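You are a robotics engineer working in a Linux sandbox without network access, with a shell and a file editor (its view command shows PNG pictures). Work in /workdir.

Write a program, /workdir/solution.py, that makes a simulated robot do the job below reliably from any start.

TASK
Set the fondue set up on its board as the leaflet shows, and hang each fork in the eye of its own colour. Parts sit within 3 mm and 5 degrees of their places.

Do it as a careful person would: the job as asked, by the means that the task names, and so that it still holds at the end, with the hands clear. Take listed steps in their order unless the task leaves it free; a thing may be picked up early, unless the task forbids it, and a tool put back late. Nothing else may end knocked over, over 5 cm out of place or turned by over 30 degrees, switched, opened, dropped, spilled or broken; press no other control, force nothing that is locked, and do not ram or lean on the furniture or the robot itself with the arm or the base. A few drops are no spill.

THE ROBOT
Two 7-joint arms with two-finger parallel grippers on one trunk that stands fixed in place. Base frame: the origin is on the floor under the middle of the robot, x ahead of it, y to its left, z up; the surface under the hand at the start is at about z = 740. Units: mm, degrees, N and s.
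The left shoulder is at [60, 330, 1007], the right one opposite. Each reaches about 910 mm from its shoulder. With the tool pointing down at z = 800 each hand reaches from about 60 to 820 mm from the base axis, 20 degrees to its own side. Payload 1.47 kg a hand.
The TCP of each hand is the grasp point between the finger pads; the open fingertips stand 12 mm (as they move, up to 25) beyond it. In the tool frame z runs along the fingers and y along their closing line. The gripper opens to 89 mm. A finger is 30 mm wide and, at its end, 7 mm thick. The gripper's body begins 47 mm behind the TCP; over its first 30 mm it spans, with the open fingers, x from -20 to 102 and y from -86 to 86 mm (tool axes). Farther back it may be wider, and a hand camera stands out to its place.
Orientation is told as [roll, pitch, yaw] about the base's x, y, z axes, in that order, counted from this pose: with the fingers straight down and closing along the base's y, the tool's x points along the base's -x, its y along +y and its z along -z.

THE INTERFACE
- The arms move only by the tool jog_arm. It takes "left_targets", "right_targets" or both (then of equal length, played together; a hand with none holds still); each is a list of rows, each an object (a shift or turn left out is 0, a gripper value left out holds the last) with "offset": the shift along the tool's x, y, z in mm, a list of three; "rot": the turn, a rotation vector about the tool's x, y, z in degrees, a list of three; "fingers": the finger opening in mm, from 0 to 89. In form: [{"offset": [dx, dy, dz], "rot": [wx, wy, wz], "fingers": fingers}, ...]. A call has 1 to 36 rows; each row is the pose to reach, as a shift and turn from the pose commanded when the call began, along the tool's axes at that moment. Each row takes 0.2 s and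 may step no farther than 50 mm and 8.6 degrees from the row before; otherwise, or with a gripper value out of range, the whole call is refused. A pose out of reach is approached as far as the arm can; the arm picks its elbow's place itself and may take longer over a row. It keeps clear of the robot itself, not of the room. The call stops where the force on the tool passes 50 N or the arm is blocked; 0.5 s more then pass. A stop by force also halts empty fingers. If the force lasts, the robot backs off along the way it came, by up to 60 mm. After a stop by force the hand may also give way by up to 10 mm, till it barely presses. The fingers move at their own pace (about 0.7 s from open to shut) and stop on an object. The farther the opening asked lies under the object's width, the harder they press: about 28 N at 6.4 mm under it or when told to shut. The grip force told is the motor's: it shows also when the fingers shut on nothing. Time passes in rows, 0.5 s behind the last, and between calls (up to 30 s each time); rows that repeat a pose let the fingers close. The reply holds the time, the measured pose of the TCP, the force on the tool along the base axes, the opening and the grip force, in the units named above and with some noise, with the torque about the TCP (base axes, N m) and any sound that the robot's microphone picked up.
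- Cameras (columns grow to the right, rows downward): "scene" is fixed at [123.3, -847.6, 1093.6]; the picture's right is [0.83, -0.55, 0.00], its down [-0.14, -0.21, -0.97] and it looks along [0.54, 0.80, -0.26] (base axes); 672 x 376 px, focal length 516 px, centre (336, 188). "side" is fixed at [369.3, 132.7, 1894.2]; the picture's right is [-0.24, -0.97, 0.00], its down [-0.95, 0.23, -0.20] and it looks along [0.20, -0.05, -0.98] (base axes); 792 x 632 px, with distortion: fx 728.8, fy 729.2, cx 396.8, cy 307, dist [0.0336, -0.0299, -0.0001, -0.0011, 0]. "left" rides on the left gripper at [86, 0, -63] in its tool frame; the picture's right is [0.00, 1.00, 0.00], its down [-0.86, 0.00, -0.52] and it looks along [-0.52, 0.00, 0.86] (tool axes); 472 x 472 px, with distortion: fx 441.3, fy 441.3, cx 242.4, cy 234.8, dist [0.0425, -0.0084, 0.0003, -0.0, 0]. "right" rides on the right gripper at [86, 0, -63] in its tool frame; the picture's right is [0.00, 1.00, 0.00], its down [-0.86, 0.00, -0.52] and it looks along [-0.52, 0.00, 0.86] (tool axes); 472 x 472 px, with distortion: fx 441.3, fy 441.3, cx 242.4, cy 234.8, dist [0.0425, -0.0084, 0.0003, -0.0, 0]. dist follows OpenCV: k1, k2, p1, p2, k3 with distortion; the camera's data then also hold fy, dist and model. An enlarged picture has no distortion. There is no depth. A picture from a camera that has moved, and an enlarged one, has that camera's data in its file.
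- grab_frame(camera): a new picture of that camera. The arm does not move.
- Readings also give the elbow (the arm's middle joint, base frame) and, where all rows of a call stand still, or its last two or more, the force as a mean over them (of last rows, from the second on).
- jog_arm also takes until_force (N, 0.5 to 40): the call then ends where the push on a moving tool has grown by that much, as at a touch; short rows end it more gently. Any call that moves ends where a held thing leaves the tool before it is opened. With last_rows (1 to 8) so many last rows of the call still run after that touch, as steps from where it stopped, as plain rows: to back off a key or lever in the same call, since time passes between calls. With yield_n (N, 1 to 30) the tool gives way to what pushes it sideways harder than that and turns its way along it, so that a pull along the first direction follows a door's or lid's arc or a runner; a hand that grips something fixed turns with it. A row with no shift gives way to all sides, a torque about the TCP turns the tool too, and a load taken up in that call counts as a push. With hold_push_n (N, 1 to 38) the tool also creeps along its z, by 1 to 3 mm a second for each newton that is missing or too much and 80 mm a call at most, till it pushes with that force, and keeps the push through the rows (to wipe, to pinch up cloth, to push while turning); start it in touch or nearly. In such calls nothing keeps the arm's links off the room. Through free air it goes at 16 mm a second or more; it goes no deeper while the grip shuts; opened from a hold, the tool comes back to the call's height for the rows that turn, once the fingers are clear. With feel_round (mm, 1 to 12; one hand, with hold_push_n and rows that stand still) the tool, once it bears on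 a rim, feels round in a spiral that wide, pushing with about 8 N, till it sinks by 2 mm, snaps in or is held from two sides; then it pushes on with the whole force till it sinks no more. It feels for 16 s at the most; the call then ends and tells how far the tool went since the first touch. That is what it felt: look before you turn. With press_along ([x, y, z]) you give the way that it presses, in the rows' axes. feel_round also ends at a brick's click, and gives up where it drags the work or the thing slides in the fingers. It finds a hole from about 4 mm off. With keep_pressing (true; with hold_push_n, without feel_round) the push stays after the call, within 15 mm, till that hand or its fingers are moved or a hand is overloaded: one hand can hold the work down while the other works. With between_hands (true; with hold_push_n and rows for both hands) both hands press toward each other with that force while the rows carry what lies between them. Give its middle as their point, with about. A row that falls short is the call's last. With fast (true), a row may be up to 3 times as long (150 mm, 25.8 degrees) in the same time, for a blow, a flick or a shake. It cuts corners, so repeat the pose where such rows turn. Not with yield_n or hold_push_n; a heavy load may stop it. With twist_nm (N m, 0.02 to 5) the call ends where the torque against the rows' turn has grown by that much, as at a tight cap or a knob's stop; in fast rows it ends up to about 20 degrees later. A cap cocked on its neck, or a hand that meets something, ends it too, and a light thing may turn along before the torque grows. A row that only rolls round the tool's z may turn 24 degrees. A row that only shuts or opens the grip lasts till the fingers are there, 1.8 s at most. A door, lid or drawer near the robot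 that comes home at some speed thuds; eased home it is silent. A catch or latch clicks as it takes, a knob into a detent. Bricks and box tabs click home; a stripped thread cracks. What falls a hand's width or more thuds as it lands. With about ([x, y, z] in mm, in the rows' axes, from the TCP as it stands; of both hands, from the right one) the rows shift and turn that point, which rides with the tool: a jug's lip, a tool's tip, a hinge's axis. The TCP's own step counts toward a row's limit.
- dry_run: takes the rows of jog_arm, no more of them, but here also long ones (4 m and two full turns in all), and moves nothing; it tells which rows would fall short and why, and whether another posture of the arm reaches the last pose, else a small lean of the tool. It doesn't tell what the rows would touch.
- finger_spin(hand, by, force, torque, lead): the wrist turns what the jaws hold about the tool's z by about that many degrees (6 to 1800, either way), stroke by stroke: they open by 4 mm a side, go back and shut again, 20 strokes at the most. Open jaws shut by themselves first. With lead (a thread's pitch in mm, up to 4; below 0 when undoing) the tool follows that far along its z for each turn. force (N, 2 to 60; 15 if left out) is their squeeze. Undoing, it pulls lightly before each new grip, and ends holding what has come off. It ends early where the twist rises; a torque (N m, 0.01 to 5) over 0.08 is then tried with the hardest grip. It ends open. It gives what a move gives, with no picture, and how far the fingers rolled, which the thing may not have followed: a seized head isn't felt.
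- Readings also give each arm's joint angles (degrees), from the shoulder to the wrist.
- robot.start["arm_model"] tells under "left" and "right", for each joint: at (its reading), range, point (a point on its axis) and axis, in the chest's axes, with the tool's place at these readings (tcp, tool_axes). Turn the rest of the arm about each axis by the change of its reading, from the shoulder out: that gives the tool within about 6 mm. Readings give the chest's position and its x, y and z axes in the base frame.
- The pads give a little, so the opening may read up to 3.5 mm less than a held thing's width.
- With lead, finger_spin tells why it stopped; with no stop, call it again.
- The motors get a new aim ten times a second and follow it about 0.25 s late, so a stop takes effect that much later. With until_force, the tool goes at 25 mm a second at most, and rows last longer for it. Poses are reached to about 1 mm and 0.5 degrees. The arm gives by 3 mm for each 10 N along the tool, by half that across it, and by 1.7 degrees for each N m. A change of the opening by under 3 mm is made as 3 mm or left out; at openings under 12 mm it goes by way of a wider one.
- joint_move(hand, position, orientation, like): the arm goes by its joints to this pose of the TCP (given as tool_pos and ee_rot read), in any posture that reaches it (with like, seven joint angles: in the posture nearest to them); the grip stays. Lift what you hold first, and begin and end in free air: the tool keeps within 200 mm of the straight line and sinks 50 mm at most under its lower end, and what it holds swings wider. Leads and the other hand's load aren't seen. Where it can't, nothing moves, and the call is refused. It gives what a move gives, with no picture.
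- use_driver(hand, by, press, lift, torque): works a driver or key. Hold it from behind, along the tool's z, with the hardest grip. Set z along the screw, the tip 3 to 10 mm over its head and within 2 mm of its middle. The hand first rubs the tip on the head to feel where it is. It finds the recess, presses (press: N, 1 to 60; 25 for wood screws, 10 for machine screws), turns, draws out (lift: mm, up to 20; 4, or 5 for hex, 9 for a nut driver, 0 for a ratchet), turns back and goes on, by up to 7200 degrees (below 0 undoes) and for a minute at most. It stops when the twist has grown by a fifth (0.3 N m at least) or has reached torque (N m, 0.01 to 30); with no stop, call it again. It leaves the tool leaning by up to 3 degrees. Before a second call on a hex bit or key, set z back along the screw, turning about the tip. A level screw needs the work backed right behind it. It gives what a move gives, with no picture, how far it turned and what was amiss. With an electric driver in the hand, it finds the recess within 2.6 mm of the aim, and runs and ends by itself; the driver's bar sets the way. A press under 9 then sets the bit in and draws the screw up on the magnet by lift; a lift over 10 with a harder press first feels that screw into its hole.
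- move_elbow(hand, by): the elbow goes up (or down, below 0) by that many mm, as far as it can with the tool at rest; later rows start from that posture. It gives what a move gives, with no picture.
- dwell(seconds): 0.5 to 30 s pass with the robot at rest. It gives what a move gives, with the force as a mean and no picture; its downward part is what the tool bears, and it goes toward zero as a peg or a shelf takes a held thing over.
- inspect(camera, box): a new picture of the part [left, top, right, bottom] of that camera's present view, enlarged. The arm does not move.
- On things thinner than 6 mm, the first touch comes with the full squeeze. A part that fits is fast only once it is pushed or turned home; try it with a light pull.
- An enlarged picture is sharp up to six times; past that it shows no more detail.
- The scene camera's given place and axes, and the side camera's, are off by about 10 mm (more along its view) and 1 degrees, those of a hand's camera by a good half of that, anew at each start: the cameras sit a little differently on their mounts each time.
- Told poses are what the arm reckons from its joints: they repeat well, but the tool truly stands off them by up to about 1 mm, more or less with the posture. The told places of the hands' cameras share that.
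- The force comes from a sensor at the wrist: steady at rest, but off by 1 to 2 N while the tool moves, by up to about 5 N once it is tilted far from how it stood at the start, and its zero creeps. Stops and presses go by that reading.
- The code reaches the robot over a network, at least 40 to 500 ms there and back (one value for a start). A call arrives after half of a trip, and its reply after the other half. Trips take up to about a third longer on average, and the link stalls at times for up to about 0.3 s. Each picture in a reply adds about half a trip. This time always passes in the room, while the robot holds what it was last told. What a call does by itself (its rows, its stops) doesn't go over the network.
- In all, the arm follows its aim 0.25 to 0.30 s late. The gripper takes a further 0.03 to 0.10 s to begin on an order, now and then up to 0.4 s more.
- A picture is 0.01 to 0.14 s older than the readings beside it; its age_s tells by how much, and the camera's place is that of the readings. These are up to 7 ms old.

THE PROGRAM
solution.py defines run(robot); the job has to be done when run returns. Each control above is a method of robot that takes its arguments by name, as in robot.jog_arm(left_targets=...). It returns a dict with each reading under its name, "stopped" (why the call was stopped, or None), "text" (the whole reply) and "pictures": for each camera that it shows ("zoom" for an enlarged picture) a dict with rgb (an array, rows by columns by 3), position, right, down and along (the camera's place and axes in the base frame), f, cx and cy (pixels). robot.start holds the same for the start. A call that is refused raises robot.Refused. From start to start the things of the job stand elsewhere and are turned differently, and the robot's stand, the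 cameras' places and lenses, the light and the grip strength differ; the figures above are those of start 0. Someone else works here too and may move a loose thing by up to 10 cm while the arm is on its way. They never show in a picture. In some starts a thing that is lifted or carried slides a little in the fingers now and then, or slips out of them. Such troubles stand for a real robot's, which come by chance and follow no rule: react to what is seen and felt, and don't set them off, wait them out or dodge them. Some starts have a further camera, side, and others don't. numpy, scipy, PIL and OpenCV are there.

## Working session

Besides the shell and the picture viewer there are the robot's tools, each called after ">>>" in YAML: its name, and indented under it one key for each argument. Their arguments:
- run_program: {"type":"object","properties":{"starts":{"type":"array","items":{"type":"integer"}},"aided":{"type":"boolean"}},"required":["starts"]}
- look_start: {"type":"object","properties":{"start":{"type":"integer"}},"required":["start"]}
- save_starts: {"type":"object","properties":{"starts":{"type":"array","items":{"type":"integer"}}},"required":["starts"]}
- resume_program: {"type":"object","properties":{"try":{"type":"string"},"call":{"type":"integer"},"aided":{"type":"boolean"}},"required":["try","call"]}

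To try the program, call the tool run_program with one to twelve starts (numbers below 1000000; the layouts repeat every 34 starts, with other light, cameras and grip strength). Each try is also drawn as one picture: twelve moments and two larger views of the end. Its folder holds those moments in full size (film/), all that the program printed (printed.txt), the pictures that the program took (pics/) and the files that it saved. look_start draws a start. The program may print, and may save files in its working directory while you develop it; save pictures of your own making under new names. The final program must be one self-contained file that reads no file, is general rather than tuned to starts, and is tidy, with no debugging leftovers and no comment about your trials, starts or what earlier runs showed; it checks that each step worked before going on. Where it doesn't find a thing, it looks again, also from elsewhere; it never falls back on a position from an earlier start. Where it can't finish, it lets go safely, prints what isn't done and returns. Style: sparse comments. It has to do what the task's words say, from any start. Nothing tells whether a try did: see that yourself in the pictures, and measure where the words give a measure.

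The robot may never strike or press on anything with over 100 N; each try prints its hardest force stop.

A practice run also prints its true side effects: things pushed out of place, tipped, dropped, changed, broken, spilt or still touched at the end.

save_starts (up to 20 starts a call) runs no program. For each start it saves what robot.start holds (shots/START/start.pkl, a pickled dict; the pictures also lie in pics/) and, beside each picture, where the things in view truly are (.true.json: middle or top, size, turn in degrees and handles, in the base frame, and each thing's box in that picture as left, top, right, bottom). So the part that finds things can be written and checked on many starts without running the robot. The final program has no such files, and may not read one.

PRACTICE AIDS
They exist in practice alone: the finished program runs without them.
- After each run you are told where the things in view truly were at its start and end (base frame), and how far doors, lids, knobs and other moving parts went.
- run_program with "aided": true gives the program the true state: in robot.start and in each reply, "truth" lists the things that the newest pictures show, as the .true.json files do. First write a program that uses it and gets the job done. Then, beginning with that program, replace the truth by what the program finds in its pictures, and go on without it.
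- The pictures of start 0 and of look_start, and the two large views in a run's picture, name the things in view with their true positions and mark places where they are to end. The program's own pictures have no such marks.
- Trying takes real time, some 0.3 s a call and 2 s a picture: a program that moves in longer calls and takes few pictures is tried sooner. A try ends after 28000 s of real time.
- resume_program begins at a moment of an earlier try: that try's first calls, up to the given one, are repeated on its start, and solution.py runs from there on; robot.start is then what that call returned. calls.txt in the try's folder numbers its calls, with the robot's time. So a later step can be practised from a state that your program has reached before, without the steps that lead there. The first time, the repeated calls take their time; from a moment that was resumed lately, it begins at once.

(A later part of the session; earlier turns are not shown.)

View /workdir/dev/m1.png

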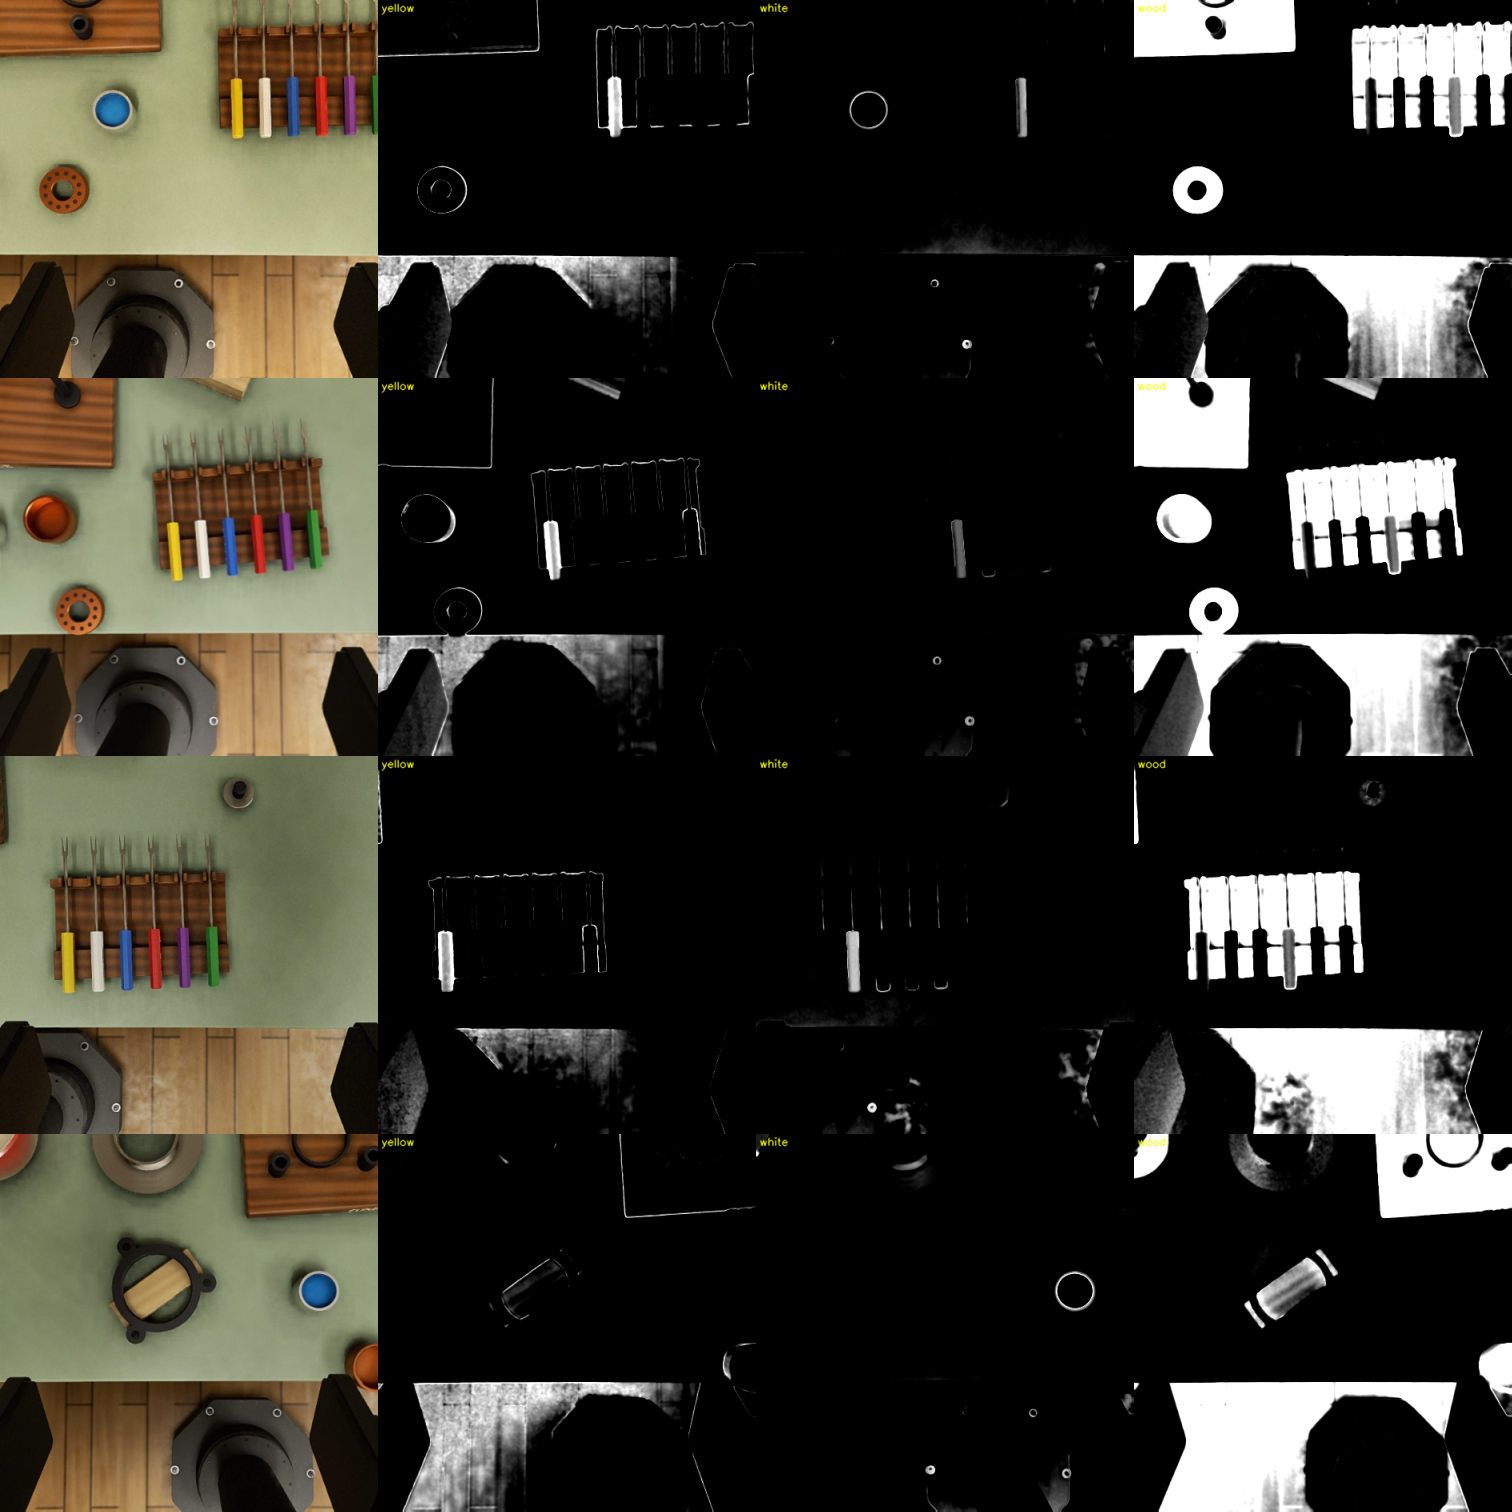

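```bash
cd /workdir; wc -l src/*.py; cat src/a_base.py src/b_arm.py
```

```text
  112 src/a_base.py
  345 src/b_arm.py
  385 src/c_vision.py
   93 src/d_shapes.py
  108 src/e_things.py
  507 src/f_job.py
 1550 total
"""Sets up the fondue set on its board and hangs each fork in the eye of its colour.

Lengths are in mm and angles in degrees. Poses are 4 x 4 matrices in the base frame.
"""
import itertools
from dataclasses import dataclass, field
from functools import cached_property

import cv2
import numpy as np
from scipy.optimize import least_squares
from scipy.spatial.transform import Rotation

TABLE = 740.0


class Setback(Exception):
    """A step did not work; it may be tried again."""


# ---------------------------------------------------------------- poses

def frame(position=(0, 0, 0), rotation=None):
    pose = np.eye(4)
    pose[:3, 3] = position
    if rotation is not None:
        pose[:3, :3] = rotation
    return pose


def shift(x=0.0, y=0.0, z=0.0):
    return frame((x, y, z))


def turn(axis, angle):
    c, s = np.cos(np.radians(angle)), np.sin(np.radians(angle))
    i, j = {"x": (1, 2), "y": (2, 0), "z": (0, 1)}[axis]
    pose = np.eye(4)
    pose[i, i], pose[i, j], pose[j, i], pose[j, j] = c, -s, s, c
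    return pose


def nudge(six):
    return frame(six[:3], Rotation.from_rotvec(six[3:], degrees=True).as_matrix())


def as_six(pose):
    return np.r_[pose[:3, 3], Rotation.from_matrix(pose[:3, :3]).as_rotvec(degrees=True)]


def standing(x, y, z, yaw=0.0):
    return shift(x, y, z) @ turn("z", yaw)


def pointing(bearing, tilt):
    """Fingers down, then tilted towards the bearing; the camera is on that side."""
    return turn("z", bearing) @ turn("y", -tilt) @ turn("x", 180)


def at_height(pose, z):
    return shift(z=z - pose[2, 3]) @ pose


def inverse(pose):
    return np.linalg.inv(pose)


def apply(pose, points):
    return np.asarray(points, float) @ np.swapaxes(pose[..., :3, :3], -1, -2) + pose[..., None, :3, 3]


def yaw_of(pose):
    return np.degrees(np.arctan2(pose[1, 0], pose[0, 0]))


def lean_of(pose):
    return np.degrees(np.arccos(np.clip(pose[2, 2], -1, 1)))


def wrap(angle, period=360.0):
    return (angle + period / 2) % period - period / 2


def length(vectors):
    return np.linalg.norm(vectors, axis=-1)


def unit(vectors):
    return vectors / (length(vectors)[..., None] + 1e-9)


def apart(a, b):
    six = as_six(inverse(a) @ b)
    return length(six[:3]), length(six[3:])


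def offset(a, b):
    """Level distance between two poses."""
    return length(a[:2, 3] - b[:2, 3])


def between(a, b, shares):
    """Poses on the straight way from a to b; both may be stacks of poses."""
    shares = np.asarray(shares, float)[:, None]
    spin = Rotation.from_matrix(np.swapaxes(a[..., :3, :3], -1, -2) @ b[..., :3, :3]).as_rotvec()
    spins = spin[..., None, :] * shares
    poses = np.zeros(spins.shape[:-1] + (4, 4))
    turns = Rotation.from_rotvec(spins.reshape(-1, 3)).as_matrix().reshape(spins.shape + (3,))
    poses[..., :3, :3] = a[..., None, :3, :3] @ turns
    poses[..., 3] = a[..., None, :, 3] + (b - a)[..., None, :, 3] * shares
    return poses


# ---------------------------------------------------------------- arms

FINGERS_DOWN = np.diag([-1.0, 1.0, -1.0])
AMPLE = 30.0  # a margin beyond this earns a plan nothing more
FINGER_BALLS = 12


def fingertip(opening):
    """How far the fingertips stand beyond the TCP."""
    return np.interp(opening, (0, 12, 30, 47, 60, 75, 89), (24.1, 24.8, 24.4, 23.1, 20.8, 17.1, 12.4))


def tool_balls(opening):
    """Balls (x, y, z, radius) that cover the gripper; the fingers' come first."""
    tip, half = fingertip(opening), opening / 2
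    finger = ((11.5, 3.5, 4, 4), (8, 7, 21, 8), (6, 11, 42, 11))
    balls = [(i * x, j * (half + y), tip - z, r) for x, y, z, r in finger for i in (1, -1) for j in (1, -1)]
    balls += [(0, j * (30 + 0.42 * opening), -62, 21) for j in (1, -1)]
    balls += [(0, 0, -68, 22), (0, 28, -105, 38), (0, -28, -105, 38), (-42, 0, -100, 30),
              (88, 0, -66, 22), (56, 0, -98, 16), (0, 0, -165, 48), (0, 0, -240, 52)]
    return np.array(balls)


def prism(pose, top, radius=0.0, half=(0.0, 0.0), lean=0.0):
    """An obstacle that rises from the table: a rounded rectangle, which may lean along its x."""
    return np.array([pose[0, 3], pose[1, 3], np.radians(yaw_of(pose)), *half, radius, top, lean])


def rod(a, b, radius, top):
    way = (b - a)[:2]
    return np.array([*(a + b)[:2] / 2, np.arctan2(way[1], way[0]), length(way) / 2, 0, radius, top, 0])


def room_gaps(centres, radii, obstacles):
    x, y, z = np.moveaxis(centres.astype(np.float32), -1, 0)
    gaps = np.full(x.shape, 500, np.float32)
    for cx, cy, yaw, half_x, half_y, radius, top, lean in np.float32(obstacles):
        c, s, dx, dy = np.cos(yaw), np.sin(yaw), x - cx, y - cy
        u = np.abs(c * dx + s * dy - lean * (np.minimum(z, top) - TABLE)) - half_x
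        v = np.abs(c * dy - s * dx) - half_y
        side = np.hypot(np.maximum(u, 0), np.maximum(v, 0)) - radius
        gaps = np.minimum(gaps, np.hypot(np.maximum(side, 0), np.maximum(z - top, 0)))
    return gaps - radii


def tool_gap(poses, opening, obstacles):
    """Clearance of the gripper. The fingers are meant to come near things, and so count less."""
    balls = tool_balls(opening)
    centres = apply(poses, balls[:, :3])
    gaps = room_gaps(centres, balls[:, 3], obstacles)
    body = np.minimum(gaps, centres[..., 2] - balls[:, 3] - TABLE)[..., FINGER_BALLS:]
    return np.minimum(4 * gaps[..., :FINGER_BALLS].min(-1), 1.5 * body.min(-1))


def segment_gaps(points, a, b):
    along = np.clip(((points - a) * (b - a)).sum(-1) / ((b - a) ** 2).sum(-1), 0, 1)
    return length(points - a - along[..., None] * (b - a))


class Chain:
    """The joints of one arm; every method takes a batch of postures (radians)."""

    def __init__(self, model, chest):
        self.zero = np.radians(model["at"])
        self.low, self.high = np.radians(model["range"]).T
        self.points = apply(chest, model["point"])
        self.axes = unit(np.array(model["axis"]) @ chest[:3, :3].T)
        self.tool = chest @ frame(model["tcp"], Rotation.from_matrix(np.transpose(model["tool_axes"])).as_matrix())
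        self.skews = [np.cross(np.eye(3), axis) for axis in self.axes]

    def forward(self, q):
        spin, move = np.tile(np.eye(3), (len(q), 1, 1)), np.zeros((len(q), 3))
        axes, joints = np.zeros((2, len(q), 7, 3))
        for i, skew in enumerate(self.skews):
            axes[:, i], joints[:, i] = spin @ self.axes[i], spin @ self.points[i] + move
            angle = (q[:, i] - self.zero[i])[:, None, None]
            spin = spin @ (np.eye(3) + np.sin(angle) * skew + (1 - np.cos(angle)) * (skew @ skew))
            move = joints[:, i] - spin @ self.points[i]
        poses = np.tile(np.eye(4), (len(q), 1, 1))
        poses[:, :3, :3], poses[:, :3, 3] = spin @ self.tool[:3, :3], spin @ self.tool[:3, 3] + move
        jacobians = np.concatenate([np.cross(axes, poses[:, None, :3, 3] - joints) / 1000, axes], 2)
        return poses, np.swapaxes(jacobians, 1, 2), joints

    def solve(self, q, goals, steps):
        """Least joint motion towards the goals, which is also how the arm follows rows."""
        for _ in range(steps):
            poses, jac, _ = self.forward(q)
            spins = goals[..., :3, :3] @ np.swapaxes(poses[:, :3, :3], 1, 2)
            error = np.c_[(goals[..., :3, 3] - poses[:, :3, 3]) / 1000, Rotation.from_matrix(spins).as_rotvec()]
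            back = np.swapaxes(jac, 1, 2)
            step = (back @ np.linalg.solve(jac @ back + 1e-5 * np.eye(6), error[..., None]))[..., 0]
            q = np.clip(q + step / np.maximum(1, np.abs(step).max(1, keepdims=True) / 0.5), self.low, self.high)
        return q, length(error) < 2e-3

    def limb_balls(self, joints):
        elbow, wrist = joints[:, 3:4], joints[:, 4:5]
        shares = np.array([0, 0.3, 0.55, 0.8, 1])[:, None]
        return elbow + (wrist - elbow) * shares, np.array([62, 70, 60, 45, 50.0])

    def own_gap(self, poses, joints, balls):
        """Clearance of the wrist, the gripper and its load from the rest of this arm."""
        limbs, radii = self.limb_balls(joints)
        centres = np.concatenate([apply(poses, balls[:, :3]), limbs[:, 3:]], 1)
        radii = np.r_[balls[:, 3], radii[3:]]
        shoulder = joints[:, :1]
        foot = segment_gaps(centres, shoulder - (0, 0, 300), shoulder) - radii - 68
        upper = segment_gaps(centres, shoulder, joints[:, 2:3]) - radii - 55
        fore = segment_gaps(centres, joints[:, 3:4], joints[:, 4:5]) - radii - 42
        fore = fore[:, :-2][:, balls[:, 2] > -150]
        return np.minimum(np.minimum(foot, upper).min(1), fore.min(1))

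    def margin(self, q, opening, obstacles):
        poses, jac, joints = self.forward(q)
        limits = np.degrees(np.minimum(q - self.low, self.high - q).min(1))
        ease = np.sqrt(np.abs(np.linalg.eigvalsh(jac @ np.swapaxes(jac, 1, 2))[:, 0]))
        limbs, radii = self.limb_balls(joints)
        room = room_gaps(limbs, radii, obstacles).min(1)
        above = (limbs[..., 2] - radii).min(1) - TABLE - 80
        own = self.own_gap(poses, joints, tool_balls(opening))
        return np.min([2.5 * limits, 450 * ease, room - 10, above, own], 0)


@dataclass
class Plan:
    hand: "Hand"
    choice: object
    posture: np.ndarray
    margin: float
    score: float


class Hand:
    """One arm with its gripper and camera."""

    def __init__(self, robot, readings, name):
        self.robot, self.readings, self.name = robot, readings, name
        self.side = 1 if name == "left" else -1
        chest = frame(readings["chest position"], np.transpose(readings["chest axes"]))
        self.chain = Chain(readings["arm_model"][name], chest)
        self.shoulder = self.chain.points[0]
        self.aim = self.pose
        self.opening = self.gap
        self.mount = np.eye(4)
        self.balance = np.ones(3, np.float32)
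        self.other = None

    @property
    def pose(self):
        spin = Rotation.from_euler("xyz", self.readings[f"{self.name}_ee_rot"], degrees=True).as_matrix()
        return frame(self.readings[f"{self.name}_tool_pos"], spin @ FINGERS_DOWN)

    @property
    def posture(self):
        return np.radians(self.readings[f"{self.name}_joint angles"])

    @property
    def gap(self):
        return self.readings[f"{self.name}_finger_gap"]

    @property
    def force(self):
        return np.array(self.readings[f"{self.name}_contact_force"])

    def bearing(self, pose):
        return np.degrees(np.arctan2(pose[1, 3] - self.shoulder[1], pose[0, 3] - self.shoulder[0]))

    def call(self, control, **arguments):
        try:
            reply = getattr(self.robot, control)(**arguments)
        except self.robot.Refused as refusal:
            raise Setback(f"{control} was refused: {refusal}") from None
        self.readings.update({key: value for key, value in reply.items() if key.startswith(("left_", "right_"))})
        return reply

    def follow(self, poses, **options):
        """Runs through the poses; gives why it stopped, or None."""
        size = 36 if options else 22
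        for first in range(0, len(poses), size):
            batch = poses[first:first + size]
            sixes = [as_six(inverse(self.aim) @ pose) for pose in batch]
            rows = [{"offset": six[:3].tolist(), "rot": six[3:].tolist()} for six in sixes]
            stopped = self.call("jog_arm", **{f"{self.name}_targets": rows}, **options)["stopped"]
            self.aim = batch[-1]
            if stopped:
                self.aim = self.pose
                return stopped
        return None

    def move(self, *goals, pace=40.0):
        """Straight moves through free air."""
        poses = [self.aim]
        for goal in goals:
            distance, angle = apart(poses[-1], goal)
            count = int(1.3 * max(distance / pace, angle / min(8, pace / 4))) + 1
            shares = np.arange(1, count + 1) / count
            poses += list(between(poses[-1], goal, shares - 0.045 * np.sin(2 * np.pi * shares)))
        stopped = self.follow(poses[1:] + [poses[-1]] * 2)
        distance, angle = apart(self.pose, goals[-1])
        if stopped or distance > 6 or angle > 3:
            self.aim = self.pose
            raise Setback(stopped or f"the {self.name} hand fell short by {distance:.0f} mm and {angle:.0f} degrees")
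        self.aim = between(self.aim, self.pose, [0.3])[0]

    def feel(self, goal, force, pace=2.0):
        """A slow straight move that ends at a touch; tells whether it touched."""
        distance, angle = apart(self.aim, goal)
        count = int(max(distance / pace, angle / 2)) + 1
        poses = list(between(self.aim, goal, np.arange(1, count + 1) / count))
        return self.follow(poses + [goal] * 2, until_force=force) is not None

    def feel_round(self, width):
        down = -self.aim[2, :3]
        self.call("jog_arm", **{f"{self.name}_targets": [{}] * 3},
                  hold_push_n=8, feel_round=width, press_along=down.tolist())
        self.aim = self.pose

    def look(self, box=None):
        if box is None:
            return View(self.call("grab_frame", camera=self.name)["pictures"][self.name], self)
        return View(self.call("inspect", camera=self.name, box=box)["pictures"]["zoom"], self)

    def fingers(self, opening):
        self.opening = float(np.clip(opening, 0, 89))
        self.call("jog_arm", **{f"{self.name}_targets": [{"fingers": self.opening}]})

    def seeds(self, goals):
        """Postures from which to search for each goal: the elbow swung both ways, the wrist both ways."""
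        bearings = np.arctan2(goals[:, 1, 3] - self.shoulder[1], goals[:, 0, 3] - self.shoulder[0])
        rolls = bearings - np.arctan2(goals[:, 1, 0], goals[:, 0, 0])
        shapes = [(-0.9 * swing, -0.2, swing, 1.9, flip, 1.1 if flip == 0 else -0.8, flip)
                  for swing in (0, 0.6, -0.6, 1.3, -1.3) for flip in (0, 2.6, -2.6)]
        q = np.tile(shapes, (len(goals), 1, 1))
        q[..., 0] += bearings[:, None]
        q[..., 6] = wrap(q[..., 6] + rolls[:, None], 2 * np.pi)
        return np.concatenate([np.clip(q, self.chain.low, self.chain.high),
                               np.tile(self.posture, (len(goals), 1, 1))], 1)

    def rate(self, paths, opening, obstacles):
        """For each path of poses: the best posture to begin with, and the least margin along it."""
        seeds = self.seeds(paths[:, 0])
        owner = np.repeat(np.arange(len(paths)), seeds.shape[1])
        first, reached = self.chain.solve(seeds.reshape(-1, 7), paths[owner, 0], 16)
        q, margins = first.copy(), np.where(reached, AMPLE, -1.0)
        for step in range(paths.shape[1]):
            live = margins > 0
            if not live.any():
                break
            q[live], reached = self.chain.solve(q[live], paths[owner[live], step], 4)
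            margins[live] = np.minimum(margins[live], np.where(reached, self.chain.margin(q[live], opening, obstacles), -1))
        detour = length(first - self.posture) + 2 * np.abs(first[:, 2]) + np.abs(first[:, 4])
        best = (margins - 0.8 * detour).reshape(len(paths), -1).argmax(1) + np.arange(len(paths)) * seeds.shape[1]
        return first[best], margins[best], 0.8 * detour[best]

    def way_gap(self, q, load, obstacles):
        poses, _, joints = self.chain.forward(q)
        balls = np.vstack([tool_balls(max(self.opening, self.gap)), load])
        limbs, radii = self.chain.limb_balls(joints)
        centres, radii = np.concatenate([apply(poses, balls[:, :3]), limbs], 1), np.r_[balls[:, 3], radii]
        room = np.minimum(room_gaps(centres, radii, obstacles), centres[..., 2] - radii - TABLE - 60)
        headroom = np.maximum(1330 - centres[..., 2], 620 - centres[..., 0]) + 60 - radii
        other = (length(centres[:, :, None] - self.other.balls()[:, :3]) - self.other.balls()[:, 3]).min(2) - radii
        return np.minimum(np.min([room, headroom, other], 0).min(1), self.chain.own_gap(poses, joints, balls) + 20)

    def balls(self):
        poses, _, joints = self.chain.forward(self.posture[None])
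        tool, (limbs, radii) = tool_balls(89)[FINGER_BALLS - 4:], self.chain.limb_balls(joints)
        return np.vstack([np.c_[apply(poses[0], tool[:, :3]), tool[:, 3]], np.c_[limbs[0], radii],
                          np.r_[self.shoulder, 80], np.r_[joints[0, :3:2].mean(0), 70]])

    def travel(self, goal, obstacles, load=np.zeros((0, 4))):
        """Goes to a posture by the joints, round the obstacles."""
        start, shares = self.posture, np.linspace(0, 1, 13)[:, None]
        wanted = min(40, self.way_gap(np.array([start, goal]), load, obstacles).min() - 4)
        random = np.random.default_rng(0)
        routes = []
        for spread in (0, 0.25, 0.5, 0.8):
            vias = (start + goal) / 2 + spread * random.normal(size=(90 if spread else 1, 7))
            vias = np.clip(vias, self.chain.low + 0.1, self.chain.high - 0.1)[:, None]
            ways = np.concatenate([start + (vias - start) * shares, vias + (goal - vias) * shares[1:]], 1)
            gaps = self.way_gap(ways.reshape(-1, 7), load, obstacles).reshape(len(ways), -1).min(1)
            lengths = length(np.diff(ways, axis=1)).sum(1)
            routes += [(min(gap, wanted), -far, way) for gap, far, way in zip(gaps, lengths, ways)]
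            gap, _, way = max(routes, key=lambda route: route[:2])
            if gap >= wanted:
                break
        if gap < min(15, wanted):
            raise Setback(f"the {self.name} arm has no free way")
        self.hop(way)

    def hop(self, way):
        poses = self.chain.forward(way)[0]
        line = np.linspace(0, 1, len(way))[:, None]
        straight = np.abs(way - way[0] - (way[-1] - way[0]) * line).max() < 0.03
        bulge = segment_gaps(poses[:, :3, 3], poses[0, :3, 3], poses[-1, :3, 3] + 0.01).max()
        sag = min(poses[0, 2, 3], poses[-1, 2, 3]) - poses[:, 2, 3].min()
        if len(way) < 3 or (straight and bulge < 90 and sag < 25):
            angles = Rotation.from_matrix(poses[-1, :3, :3] @ FINGERS_DOWN).as_euler("xyz", degrees=True)
            try:
                stopped = self.call("joint_move", hand=self.name, position=poses[-1, :3, 3].tolist(),
                                    orientation=angles.tolist(), like=np.degrees(way[-1]).tolist())["stopped"]
            except Setback:
                if len(way) < 3:
                    raise
            else:
                self.aim = self.pose if stopped else poses[-1]
                if stopped:
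                    raise Setback(stopped)
                return
        self.hop(way[:len(way) // 2 + 1])
        self.hop(way[len(way) // 2:])


def worth(margin):
    return np.minimum(margin, AMPLE) - 2 * np.maximum(0, 10 - margin)


def choose(options, steps, opening, obstacles):
    """The best plan among options (cost, hand, choice, key poses); None if none will do."""
    best = None
    for hand in dict.fromkeys(option[1] for option in options):
        own = [option for option in options if option[1] is hand]
        keys = np.array([option[3] for option in own])
        stretch = length(apply(keys, [(0, 0, -247)])[..., 0, :] - hand.shoulder).max(1)
        near = np.flatnonzero(stretch < 712)
        if not len(near):
            continue
        keys = keys[near]
        legs = [between(keys[:, i], keys[:, i + 1], np.arange(1, n + 1) / n) for i, n in enumerate(steps)]
        paths = np.concatenate([keys[:, :1]] + legs, 1)
        gaps = tool_gap(paths, opening, obstacles).min(1)
        costs = np.array([own[i][0] for i in near])
        hopes = worth(gaps) + worth((716 - stretch[near]) * 1.2) - costs
        order = [i for i in np.argsort(-hopes, kind="stable") if gaps[i] > 2]
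        for first in range(0, min(len(order), 320), 40):
            batch = order[first:first + 40]
            if best and best.score + 6 >= hopes[batch[0]]:
                break
            postures, margins, detours = hand.rate(paths[batch], opening, obstacles)
            for i, posture, margin, detour in zip(batch, postures, margins, detours):
                score = worth(gaps[i]) + worth(margin) - costs[i] - detour
                if margin > 2 and (best is None or score > best.score):
                    best = Plan(hand, own[near[i]][2], posture, min(margin, gaps[i]), score)
    return best
```

```bash
cd /workdir; cat src/c_vision.py
```

```text
# ---------------------------------------------------------------- vision

CAMERA = shift(86, 0, -63) @ turn("y", -31.11) @ turn("z", 90)


def ramp(values, zero, one):
    return np.clip((values - zero) / (one - zero), 0, 1)


def sample(image, pixels, mode=cv2.INTER_LINEAR):
    flat = np.float32(pixels).reshape(-1, 2)
    padded = np.resize(flat, (-(-len(flat) // 512) * 512 or 512, 2)).reshape(-1, 512, 2)
    values = cv2.remap(image, padded, None, mode, borderMode=cv2.BORDER_REPLICATE)
    return values.reshape(-1, *image.shape[2:])[:len(flat)].reshape(*pixels.shape[:-1], *image.shape[2:])


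def circle(radius, z, count, x=0.0, y=0.0):
    angles = 2 * np.pi * (np.arange(count) + 0.5) / count
    return np.c_[x + radius * np.cos(angles), y + radius * np.sin(angles), np.full(count, z)]


def segment(a, b, count):
    return np.array(a) + np.subtract(b, a) * ((np.arange(count) + 0.5) / count)[:, None]


@dataclass
class Shape:
    """What a thing looks like, in its own frame."""

    rims: list = field(default_factory=list)  # (radius, z, x, y) of circles about z
    lines: list = field(default_factory=list)  # (from, to)
    tubes: list = field(default_factory=list)  # (inner, outer, low, high, x, y) of solids that hide things
    walls: list = field(default_factory=list)  # (radius, low, high, x, y) of round walls seen in profile
    paint: list = field(default_factory=list)  # (colour, points); the first patch is centred, and leads a search
    reach: float = 0.0  # how far out the features lie that show its turn; 0 if it is round
    period: float = 360.0

    def joined(self, other, pose):
        """The edges of this shape with those of another that stands upright at the pose."""
        def at(middle):
            return apply(pose, [(*(middle or (0, 0)), 0)])[0, :2]

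        up = pose[2, 3]
        return Shape(
            self.rims + [(radius, z + up, *at(middle)) for radius, z, *middle in other.rims],
            self.lines + [apply(pose, line) for line in other.lines],
            self.tubes + [(a, b, low + up, high + up, *at(middle)) for a, b, low, high, *middle in other.tubes],
            self.walls + [(radius, low + up, high + up, *at(middle)) for radius, low, high, *middle in other.walls],
            reach=self.reach)

    def hides(self, points, eye):
        hidden = np.zeros(len(points), bool)
        rays = eye - points
        rise = np.where(np.abs(rays[:, 2]) < 1e-6, 1e-6, rays[:, 2])
        for inner, outer, low, high, *middle in self.tubes:
            ends = np.clip((np.array([[low + 0.3], [high - 0.3]]) - points[:, 2]) / rise, 0, 1)
            near, far = ends.min(0), ends.max(0)
            start, step = points[:, :2] - (middle or (0, 0)), rays[:, :2]
            closest = np.clip(-(start * step).sum(1) / ((step ** 2).sum(1) + 1e-9), near, far)
            radii = [length(start + step * share[:, None]) for share in (closest, near, far)]
            hidden |= (far > near) & (radii[0] < outer - 0.15) & (np.maximum(radii[1], radii[2]) > inner + 0.15)
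        return hidden

    def outline(self, eye, spacing):
        """Points on the edges that are seen from the eye, and the edges' directions there."""
        lines, points, tangents = list(self.lines), [], []
        for radius, z, *middle in self.rims:
            count = int(np.clip(2 * np.pi * radius / spacing, 12, 120))
            points.append(circle(radius, z, count, *middle))
            tangents.append(np.cross((0, 0, 1), circle(1, 0, count)))
        for radius, low, high, *middle in self.walls:
            towards = eye[:2] - (middle or (0, 0))
            if length(towards) > radius * 1.2:
                for side in (1, -1):
                    angle = np.arctan2(towards[1], towards[0]) + side * np.arccos(radius / length(towards))
                    x, y = np.add(middle or (0, 0), (radius * np.cos(angle), radius * np.sin(angle)))
                    lines.append(((x, y, low), (x, y, high)))
        for a, b in lines:
            way = np.subtract(b, a)
            seen = length(np.cross(way, unit(eye - a)))
            points.append(segment(a, b, int(np.clip(seen / spacing, 1, 30))))
            tangents.append(np.tile(unit(way), (len(points[-1]), 1)))
        points, tangents = np.vstack(points), np.vstack(tangents)
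        visible = ~self.hides(points, eye)
        return points[visible], tangents[visible]


class View:
    """One picture of a hand's camera."""

    def __init__(self, picture, hand):
        axes = Rotation.from_matrix(np.transpose([picture[key] for key in ("right", "down", "along")]))
        self.hand, self.gap = hand, hand.gap
        self.tool = frame(hand.pose[:3, 3], axes.as_matrix() @ CAMERA[:3, :3].T)
        self.focus, self.centre = picture["f"], np.float32([picture["cx"], picture["cy"]]) - 0.5
        self.distortion = picture.get("dist", (0, 0))[:2]
        self.rgb = np.float32(picture["rgb"]) / 255
        self.size = np.float32(self.rgb.shape[1::-1])
        self.lab = cv2.GaussianBlur(cv2.cvtColor(self.rgb, cv2.COLOR_RGB2Lab), (0, 0), 0.8)
        self.maps = {}

    @property
    def camera(self):
        return self.tool @ CAMERA @ self.hand.mount

    def pixels(self, points):
        """Pixels of points in the camera's frame."""
        flat = points[..., :2] / np.maximum(points[..., 2:], 1)
        square = np.minimum(flat[..., :1] ** 2 + flat[..., 1:] ** 2, 1)
        return flat * (self.focus * (1 + square * (self.distortion[0] + self.distortion[1] * square))) + self.centre

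    def project(self, points):
        return self.pixels(apply(inverse(self.camera), points))

    def ground(self, pixels, z):
        rays = np.c_[(pixels - self.centre) / self.focus, np.ones(len(pixels))] @ self.camera[:3, :3].T
        return self.camera[:3, 3] + rays * (z - self.camera[2, 3]) / np.minimum(rays[:, 2:], -0.4)

    def grain(self, pose):
        """Millimetres to a pixel at this pose."""
        return length(pose[:3, 3] - self.camera[:3, 3]) / self.focus

    @property
    def finger_depth(self):
        key = self.hand.mount.tobytes()
        if key not in self.maps:
            self.maps[key] = self.cast_fingers(CAMERA @ self.hand.mount)
        return self.maps[key]

    def cast_fingers(self, mount):
        grid = np.stack(np.meshgrid(*[np.arange(0, n, 2.0) for n in self.size]), -1)
        rays = np.dstack([(grid - self.centre) / self.focus, np.ones(grid.shape[:2])]) @ mount[:3, :3].T
        tip, half, depth = fingertip(self.gap), self.gap / 2, np.full(grid.shape[:2], 1e4, np.float32)
        for side, (thick, end) in itertools.product((1, -1), ((9, tip + 1), (15, tip - 12), (30, tip - 36))):
            corners = np.array([(-16, side * (half - 0.3), -50), (16.5, side * (half + thick), end)])
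            hits = (corners[:, None, None] - mount[:3, 3]) / (rays + 1e-9)
            enter, leave = hits.min(0).max(-1), hits.max(0).min(-1)
            depth = np.where((enter < leave) & (enter < depth), np.float32(enter), depth)
        return cv2.erode(depth, np.ones((3, 3)))

    def shows(self, points, pixels):
        inside = (np.minimum(pixels, self.size - 1 - pixels).min(-1) > 3) & (points[..., 2] > 20)
        return inside & (points[..., 2] < sample(self.finger_depth, pixels / 2, cv2.INTER_NEAREST) + 1)

    @cached_property
    def colours(self):
        rgb = cv2.GaussianBlur(self.rgb, (0, 0), 1) * self.hand.balance
        hue, purity, value = cv2.split(cv2.cvtColor(rgb, cv2.COLOR_RGB2HSV))
        value = value / np.percentile(value[:len(value) * 3 // 5], 60)

        def tint(middle, width, least):
            near = ramp(np.abs(wrap(hue - middle)), 1.4 * width, 0.8 * width)
            return near * ramp(purity, least - 0.12, least + 0.05) * ramp(value, 0.15, 0.3)

        maps = {"red": tint(0, 13, 0.5), "yellow": tint(47, 10, 0.58), "green": tint(118, 24, 0.42),
                "blue": tint(216, 24, 0.3), "purple": tint(290, 35, 0.28), "wood": tint(28, 20, 0.33),
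                "white": ramp(purity, 0.3, 0.18) * ramp(value, 0.7, 0.95), "dark": ramp(value, 0.62, 0.42),
                "table": tint(100, 34, 0.16) * ramp(purity, 0.55, 0.42)}
        maps["white"] *= 1 - maps["table"]
        maps.update({f"not {name}": 1 - values for name, values in maps.items()})
        return {name: np.float32(values) for name, values in maps.items()}

    def edge_field(self, blur):
        """Edge directions as doubled angles, weighed by contrast."""
        if blur not in self.maps:
            if blur:
                self.maps[blur] = cv2.GaussianBlur(self.edge_field(0), (0, 0), blur) * float(np.hypot(1, blur / 1.8))
            else:
                gx, gy = (cv2.Sobel(self.lab, -1, i, 1 - i, scale=1 / 8) for i in (1, 0))
                power = (gx * gx + gy * gy).sum(-1, keepdims=True) + 2.0 ** 2
                self.maps[0] = np.dstack([(gx * gx - gy * gy).sum(-1), 2 * (gx * gy).sum(-1)]) / power
        return self.maps[blur]

    def outline(self, shape, pose, others=(), spacing=4.0):
        """The shape's edge points that this picture shows, in the shape's frame."""
        eye = self.camera[None, :3, 3]
        points, tangents = shape.outline(apply(inverse(pose), eye)[0], spacing * self.grain(pose))
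        seen = apply(inverse(self.camera) @ pose, points)
        keep = self.shows(seen, self.pixels(seen))
        for other, place in others:
            keep &= ~other.hides(apply(inverse(place) @ pose, points), apply(inverse(place), eye)[0])
        return points[keep], tangents[keep], keep.mean()

    def normals(self, relative, points, tangents):
        seen = apply(relative, points)
        pixels = self.pixels(seen)
        along = unit(self.pixels(seen + 0.2 * tangents @ np.swapaxes(relative[..., :3, :3], -1, -2)) - pixels)
        return seen, pixels, along[..., ::-1] * np.float32((-1, 1))

    def edge_score(self, poses, points, tangents, step=0.0):
        """For each pose: how well the points lie on edges of their own direction, within about the step."""
        if not len(points):
            return np.zeros(len(poses))
        seen, pixels, normal = self.normals(np.float32(inverse(self.camera) @ poses), points, tangents)
        values = sample(self.edge_field(round(0.5 * step / self.grain(poses[len(poses) // 2]))), pixels)
        x, y = normal[..., 0], normal[..., 1]
        shown = self.shows(seen, pixels)
        agree = np.minimum(values[..., 0] * (x * x - y * y) + values[..., 1] * 2 * x * y, 1)
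        return (agree * shown).sum(-1) / np.maximum(shown.sum(-1), 0.7 * len(points))

    def paint_scores(self, poses, paint):
        """For each pose and patch of paint: how many of its points have the colour, and how many are shown."""
        relative, hits, counts = np.float32(inverse(self.camera) @ poses), [], []
        for colour, points in paint:
            seen = np.float32(apply(relative, points))
            pixels = self.pixels(seen)
            shown = self.shows(seen, pixels)
            hits.append((sample(self.colours[colour], pixels) * shown).mean(-1))
            counts.append(shown.mean(-1))
        return np.array(hits), np.array(counts)

    def edge_points(self, relative, points, tangents, window):
        """Where the nearest strong edges cross the points' normals: pixels, normals and weights."""
        _, pixels, normal = self.normals(relative, points, tangents)
        steps = np.arange(-window - 1, window + 1.01, 0.5)
        profiles = sample(self.lab, pixels[:, None] + normal[:, None] * steps[:, None], cv2.INTER_CUBIC)
        slope, steps = length(profiles[:, 2:] - profiles[:, :-2]), steps[2:-2]
        before, here, after = slope[:, :-2], slope[:, 1:-1], slope[:, 2:]
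        merit = np.sqrt(here) * ((here >= after) & (here > before)) * np.exp(-(steps / window) ** 2 * 1.5)
        pick = np.arange(len(points)), merit.argmax(1)
        bend = np.minimum(before[pick] - 2 * here[pick] + after[pick], -1e-6)
        moves = steps[pick[1]] + np.clip(0.25 * (before[pick] - after[pick]) / bend, -0.5, 0.5)
        return pixels + normal * moves[:, None], normal, (merit[pick] > 0) * ramp(here[pick], 1, 6)


def paint_score(views, poses, shape):
    hits, counts = np.sum([view.paint_scores(poses, shape.paint) for view in views], 0)
    return (hits / np.maximum(counts, 0.6)).mean(0)


def adjust(views, shape, arrange, spread, others=(), windows=(4, 2.5, 1.5)):
    """Fits numbers to the edges. arrange(numbers) gives the shape's pose and a correction of the camera."""
    numbers, spread = np.zeros(len(spread)), np.maximum(spread, 1e-4)
    for window in windows:
        pose, correction = arrange(numbers)
        matches = []
        for view in views:
            points, tangents, _ = view.outline(shape, pose, others)
            if len(points):
                relative = inverse(view.camera @ correction) @ pose
                matches.append((view, points, *view.edge_points(relative, points, tangents, window)))
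        if not matches:
            break

        def misses(trial):
            pose, correction = arrange(trial)
            return np.concatenate([((view.pixels(apply(inverse(view.camera @ correction) @ pose, points)) - goal)
                                    * normal).sum(1) for view, points, goal, normal, _ in matches])

        weights = np.concatenate([match[-1] for match in matches])
        for _ in range(4):
            miss = misses(numbers)
            slopes = np.transpose([misses(numbers + 0.01 * axis) - miss for axis in np.eye(len(spread))]) / 0.01
            trust = 0.2 * weights / (1 + (miss / (0.3 * window)) ** 2)
            normal_matrix = slopes.T @ (slopes * trust[:, None]) + np.diag(spread ** -2.0)
            numbers = numbers - np.linalg.solve(normal_matrix, slopes.T @ (trust * miss) + numbers / spread ** 2)
    return numbers


@dataclass
class Sighting:
    pose: np.ndarray
    edges: float
    paint: float
    share: float

    @property
    def quality(self):
        return (self.edges + self.paint) / 2 * min(1, 0.4 + self.share)


def swings(pivot, pose, sixes):
    """The pose moved by each of the sixes, in the pivot's frame."""
    moves = np.tile(np.eye(4), (len(sixes), 1, 1))
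    moves[:, :3, :3], moves[:, :3, 3] = Rotation.from_rotvec(sixes[:, 3:], degrees=True).as_matrix(), sixes[:, :3]
    return pivot @ moves @ inverse(pivot) @ pose


def judge(view, shape, pose, others=()):
    points, tangents, share = view.outline(shape, pose, others)
    edges = view.edge_score(pose[None], points, tangents)[0]
    return Sighting(pose, edges, paint_score([view], pose[None], shape)[0] if shape.paint else edges, share)


def track(view, shape, pose, span, spread, pivot=None, others=(), lever=None):
    """The best pose within the span of the given one, fitted as freely as the spread allows."""
    pivot = shift(*pose[:3, 3]) if pivot is None else pivot
    span = np.array(span, float)
    scale = np.r_[1, 1, 1, np.full(3, np.radians(1) * (lever or shape.reach or 1))]
    step = max(1.2 * view.grain(pose), (np.prod((2 * span * scale)[span > 0]) / 2500) ** (1 / max(1, (span > 0).sum())))
    while span.any():
        points, tangents, _ = view.outline(shape, pose, others)
        thin = max(1, len(points) // 90)
        counts = np.ceil(span * scale / step).astype(int)
        sixes = np.array(list(itertools.product(*[np.linspace(-s, s, 2 * n + 1) for s, n in zip(span, counts)])))
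        poses = swings(pivot, pose, sixes)
        scores = view.edge_score(poses, points[::thin], tangents[::thin], step)
        if shape.paint:
            scores = scores + 0.5 * paint_score([view], poses, shape)
        pose = poses[(scores - 0.03 * length(sixes / np.maximum(span, 1e-6))).argmax()]
        span, step = (span > 0) * 1.5 * step / scale * (step > 2.5 * view.grain(pose)), step / 3
    numbers = adjust([view], shape, lambda six: (swings(pivot, pose, six[None])[0], np.eye(4)), spread, others)
    return judge(view, shape, swings(pivot, pose, numbers[None])[0], others)


def level(shape, distance, angle, rise=0.0):
    return np.array([distance, distance, rise, 0, 0, angle if shape.reach else 0])


def search(view, shape, rest, count=3, others=()):
    """Sightings of the shape anywhere in the picture; rest is how it would lie at x = y = 0."""
    height = apply(rest, shape.paint[0][1])[:, 2].mean()
    corners = view.ground(np.array([(0, 0), (0, 1), (1, 0), (1, 1)]) * view.size, height)[:, :2]
    low, high = corners.min(0), corners.max(0)
    step = max(2.0, np.sqrt(np.prod(high - low)) / 170)
    grid = np.stack(np.meshgrid(*[np.arange(a, b, step) for a, b in zip(low, high)]), -1).reshape(-1, 2)
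    places = np.tile(np.eye(4), (len(grid), 1, 1))
    places[:, :2, 3] = grid
    places = places[view.paint_scores(places @ rest, shape.paint[:1])[0][0] > 0.3]
    if not len(places):
        return []
    turns = np.array([turn("z", yaw) @ rest for yaw in np.arange(0, shape.period if shape.reach else 1, 12)])
    poses = (places[:, None] @ turns).reshape(-1, 4, 4)
    scores = np.concatenate([paint_score([view], poses[i:i + 8000], shape) for i in range(0, len(poses), 8000)])
    best = np.argsort(-scores)[:4000]
    points, tangents = shape.outline(apply(inverse(rest), [(0, 0, TABLE + 2000)])[0], 3.0)
    thin = max(1, len(points) // 60)
    poses = poses[best]
    scores = scores[best] + 0.7 * view.edge_score(poses, points[::thin], tangents[::thin], step)
    sightings = []
    while len(sightings) < count and scores.max() > 0.5:
        pose = poses[scores.argmax()]
        sightings.append(track(view, shape, pose, level(shape, 6, 8), level(shape, 5, 5), others=others))
        alike = np.abs(poses[:, :3, :3] - pose[:3, :3]).max((1, 2)) < 0.7
        scores[(length(poses[:, :2, 3] - pose[:2, 3]) < 18) & alike] = 0
    return sightings


def agreement(views, shape, pose):
    """How well all the pictures together bear out the shape at this pose."""
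    outlines = [(view, *view.outline(shape, pose)) for view in views]
    shown = [(view.edge_score(pose[None], points, tangents, 3)[0], len(points), share)
             for view, points, tangents, share in outlines if share > 0.3]
    if not shown:
        return 0.0
    edges, weights, shares = np.transpose(shown)
    paint = paint_score(views, pose[None], shape)[0]
    return Sighting(pose, np.average(edges, weights=weights), paint, shares.sum()).quality


def best_painted(views, shape, poses):
    scores = np.concatenate([paint_score(views, poses[i:i + 8000], shape) for i in range(0, len(poses), 8000)])
    return poses[scores.argmax()], scores.max()


def viewpoint(target, attitude, distance):
    """The pose of a tool with this attitude that has the target in plain view of its camera."""
    return frame(target, attitude[:3, :3]) @ frame(-apply(CAMERA, [(0, -0.1 * distance, distance)])[0])


def white_balance(view):
    """Gains that give the table, which fills most of the view, its usual green."""
    middle = np.median(view.rgb[:280].reshape(-1, 3), 0)
    return np.float32(np.clip(np.array([0.86, 1, 0.72]) * middle[1] / middle, 0.8, 1.25))


def calibrate(views, shape, poses, guess):
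    """The correction of the camera's mount and the shape's pose that agree with all views; also the misfit."""
    spread = np.array([8, 8, 8, 0.8, 0.8, 0.8, 20, 20, 3])
    points = [view.outline(shape, pose, spacing=12)[0] for view, pose in zip(views, poses)]
    goals = [view.project(apply(pose, own)) for view, pose, own in zip(views, poses, points)]

    def arrange(numbers):
        return guess @ standing(numbers[6], numbers[7], 0, numbers[8]), nudge(numbers[:6])

    def misses(numbers):
        pose, correction = arrange(numbers)
        return np.concatenate([view.pixels(apply(inverse(view.camera @ correction) @ pose, own)) - goal
                               for view, own, goal in zip(views, points, goals)]).ravel()

    rough = least_squares(lambda x: np.r_[0.1 * misses(x), x / spread], np.zeros(9), diff_step=1e-3).x
    fine = adjust(views, shape, lambda x: arrange(rough + x), spread, windows=(4, 3, 2, 1.5, 1.5))
    return (*arrange(rough + fine), np.sqrt(np.mean(misses(rough) ** 2)))
```

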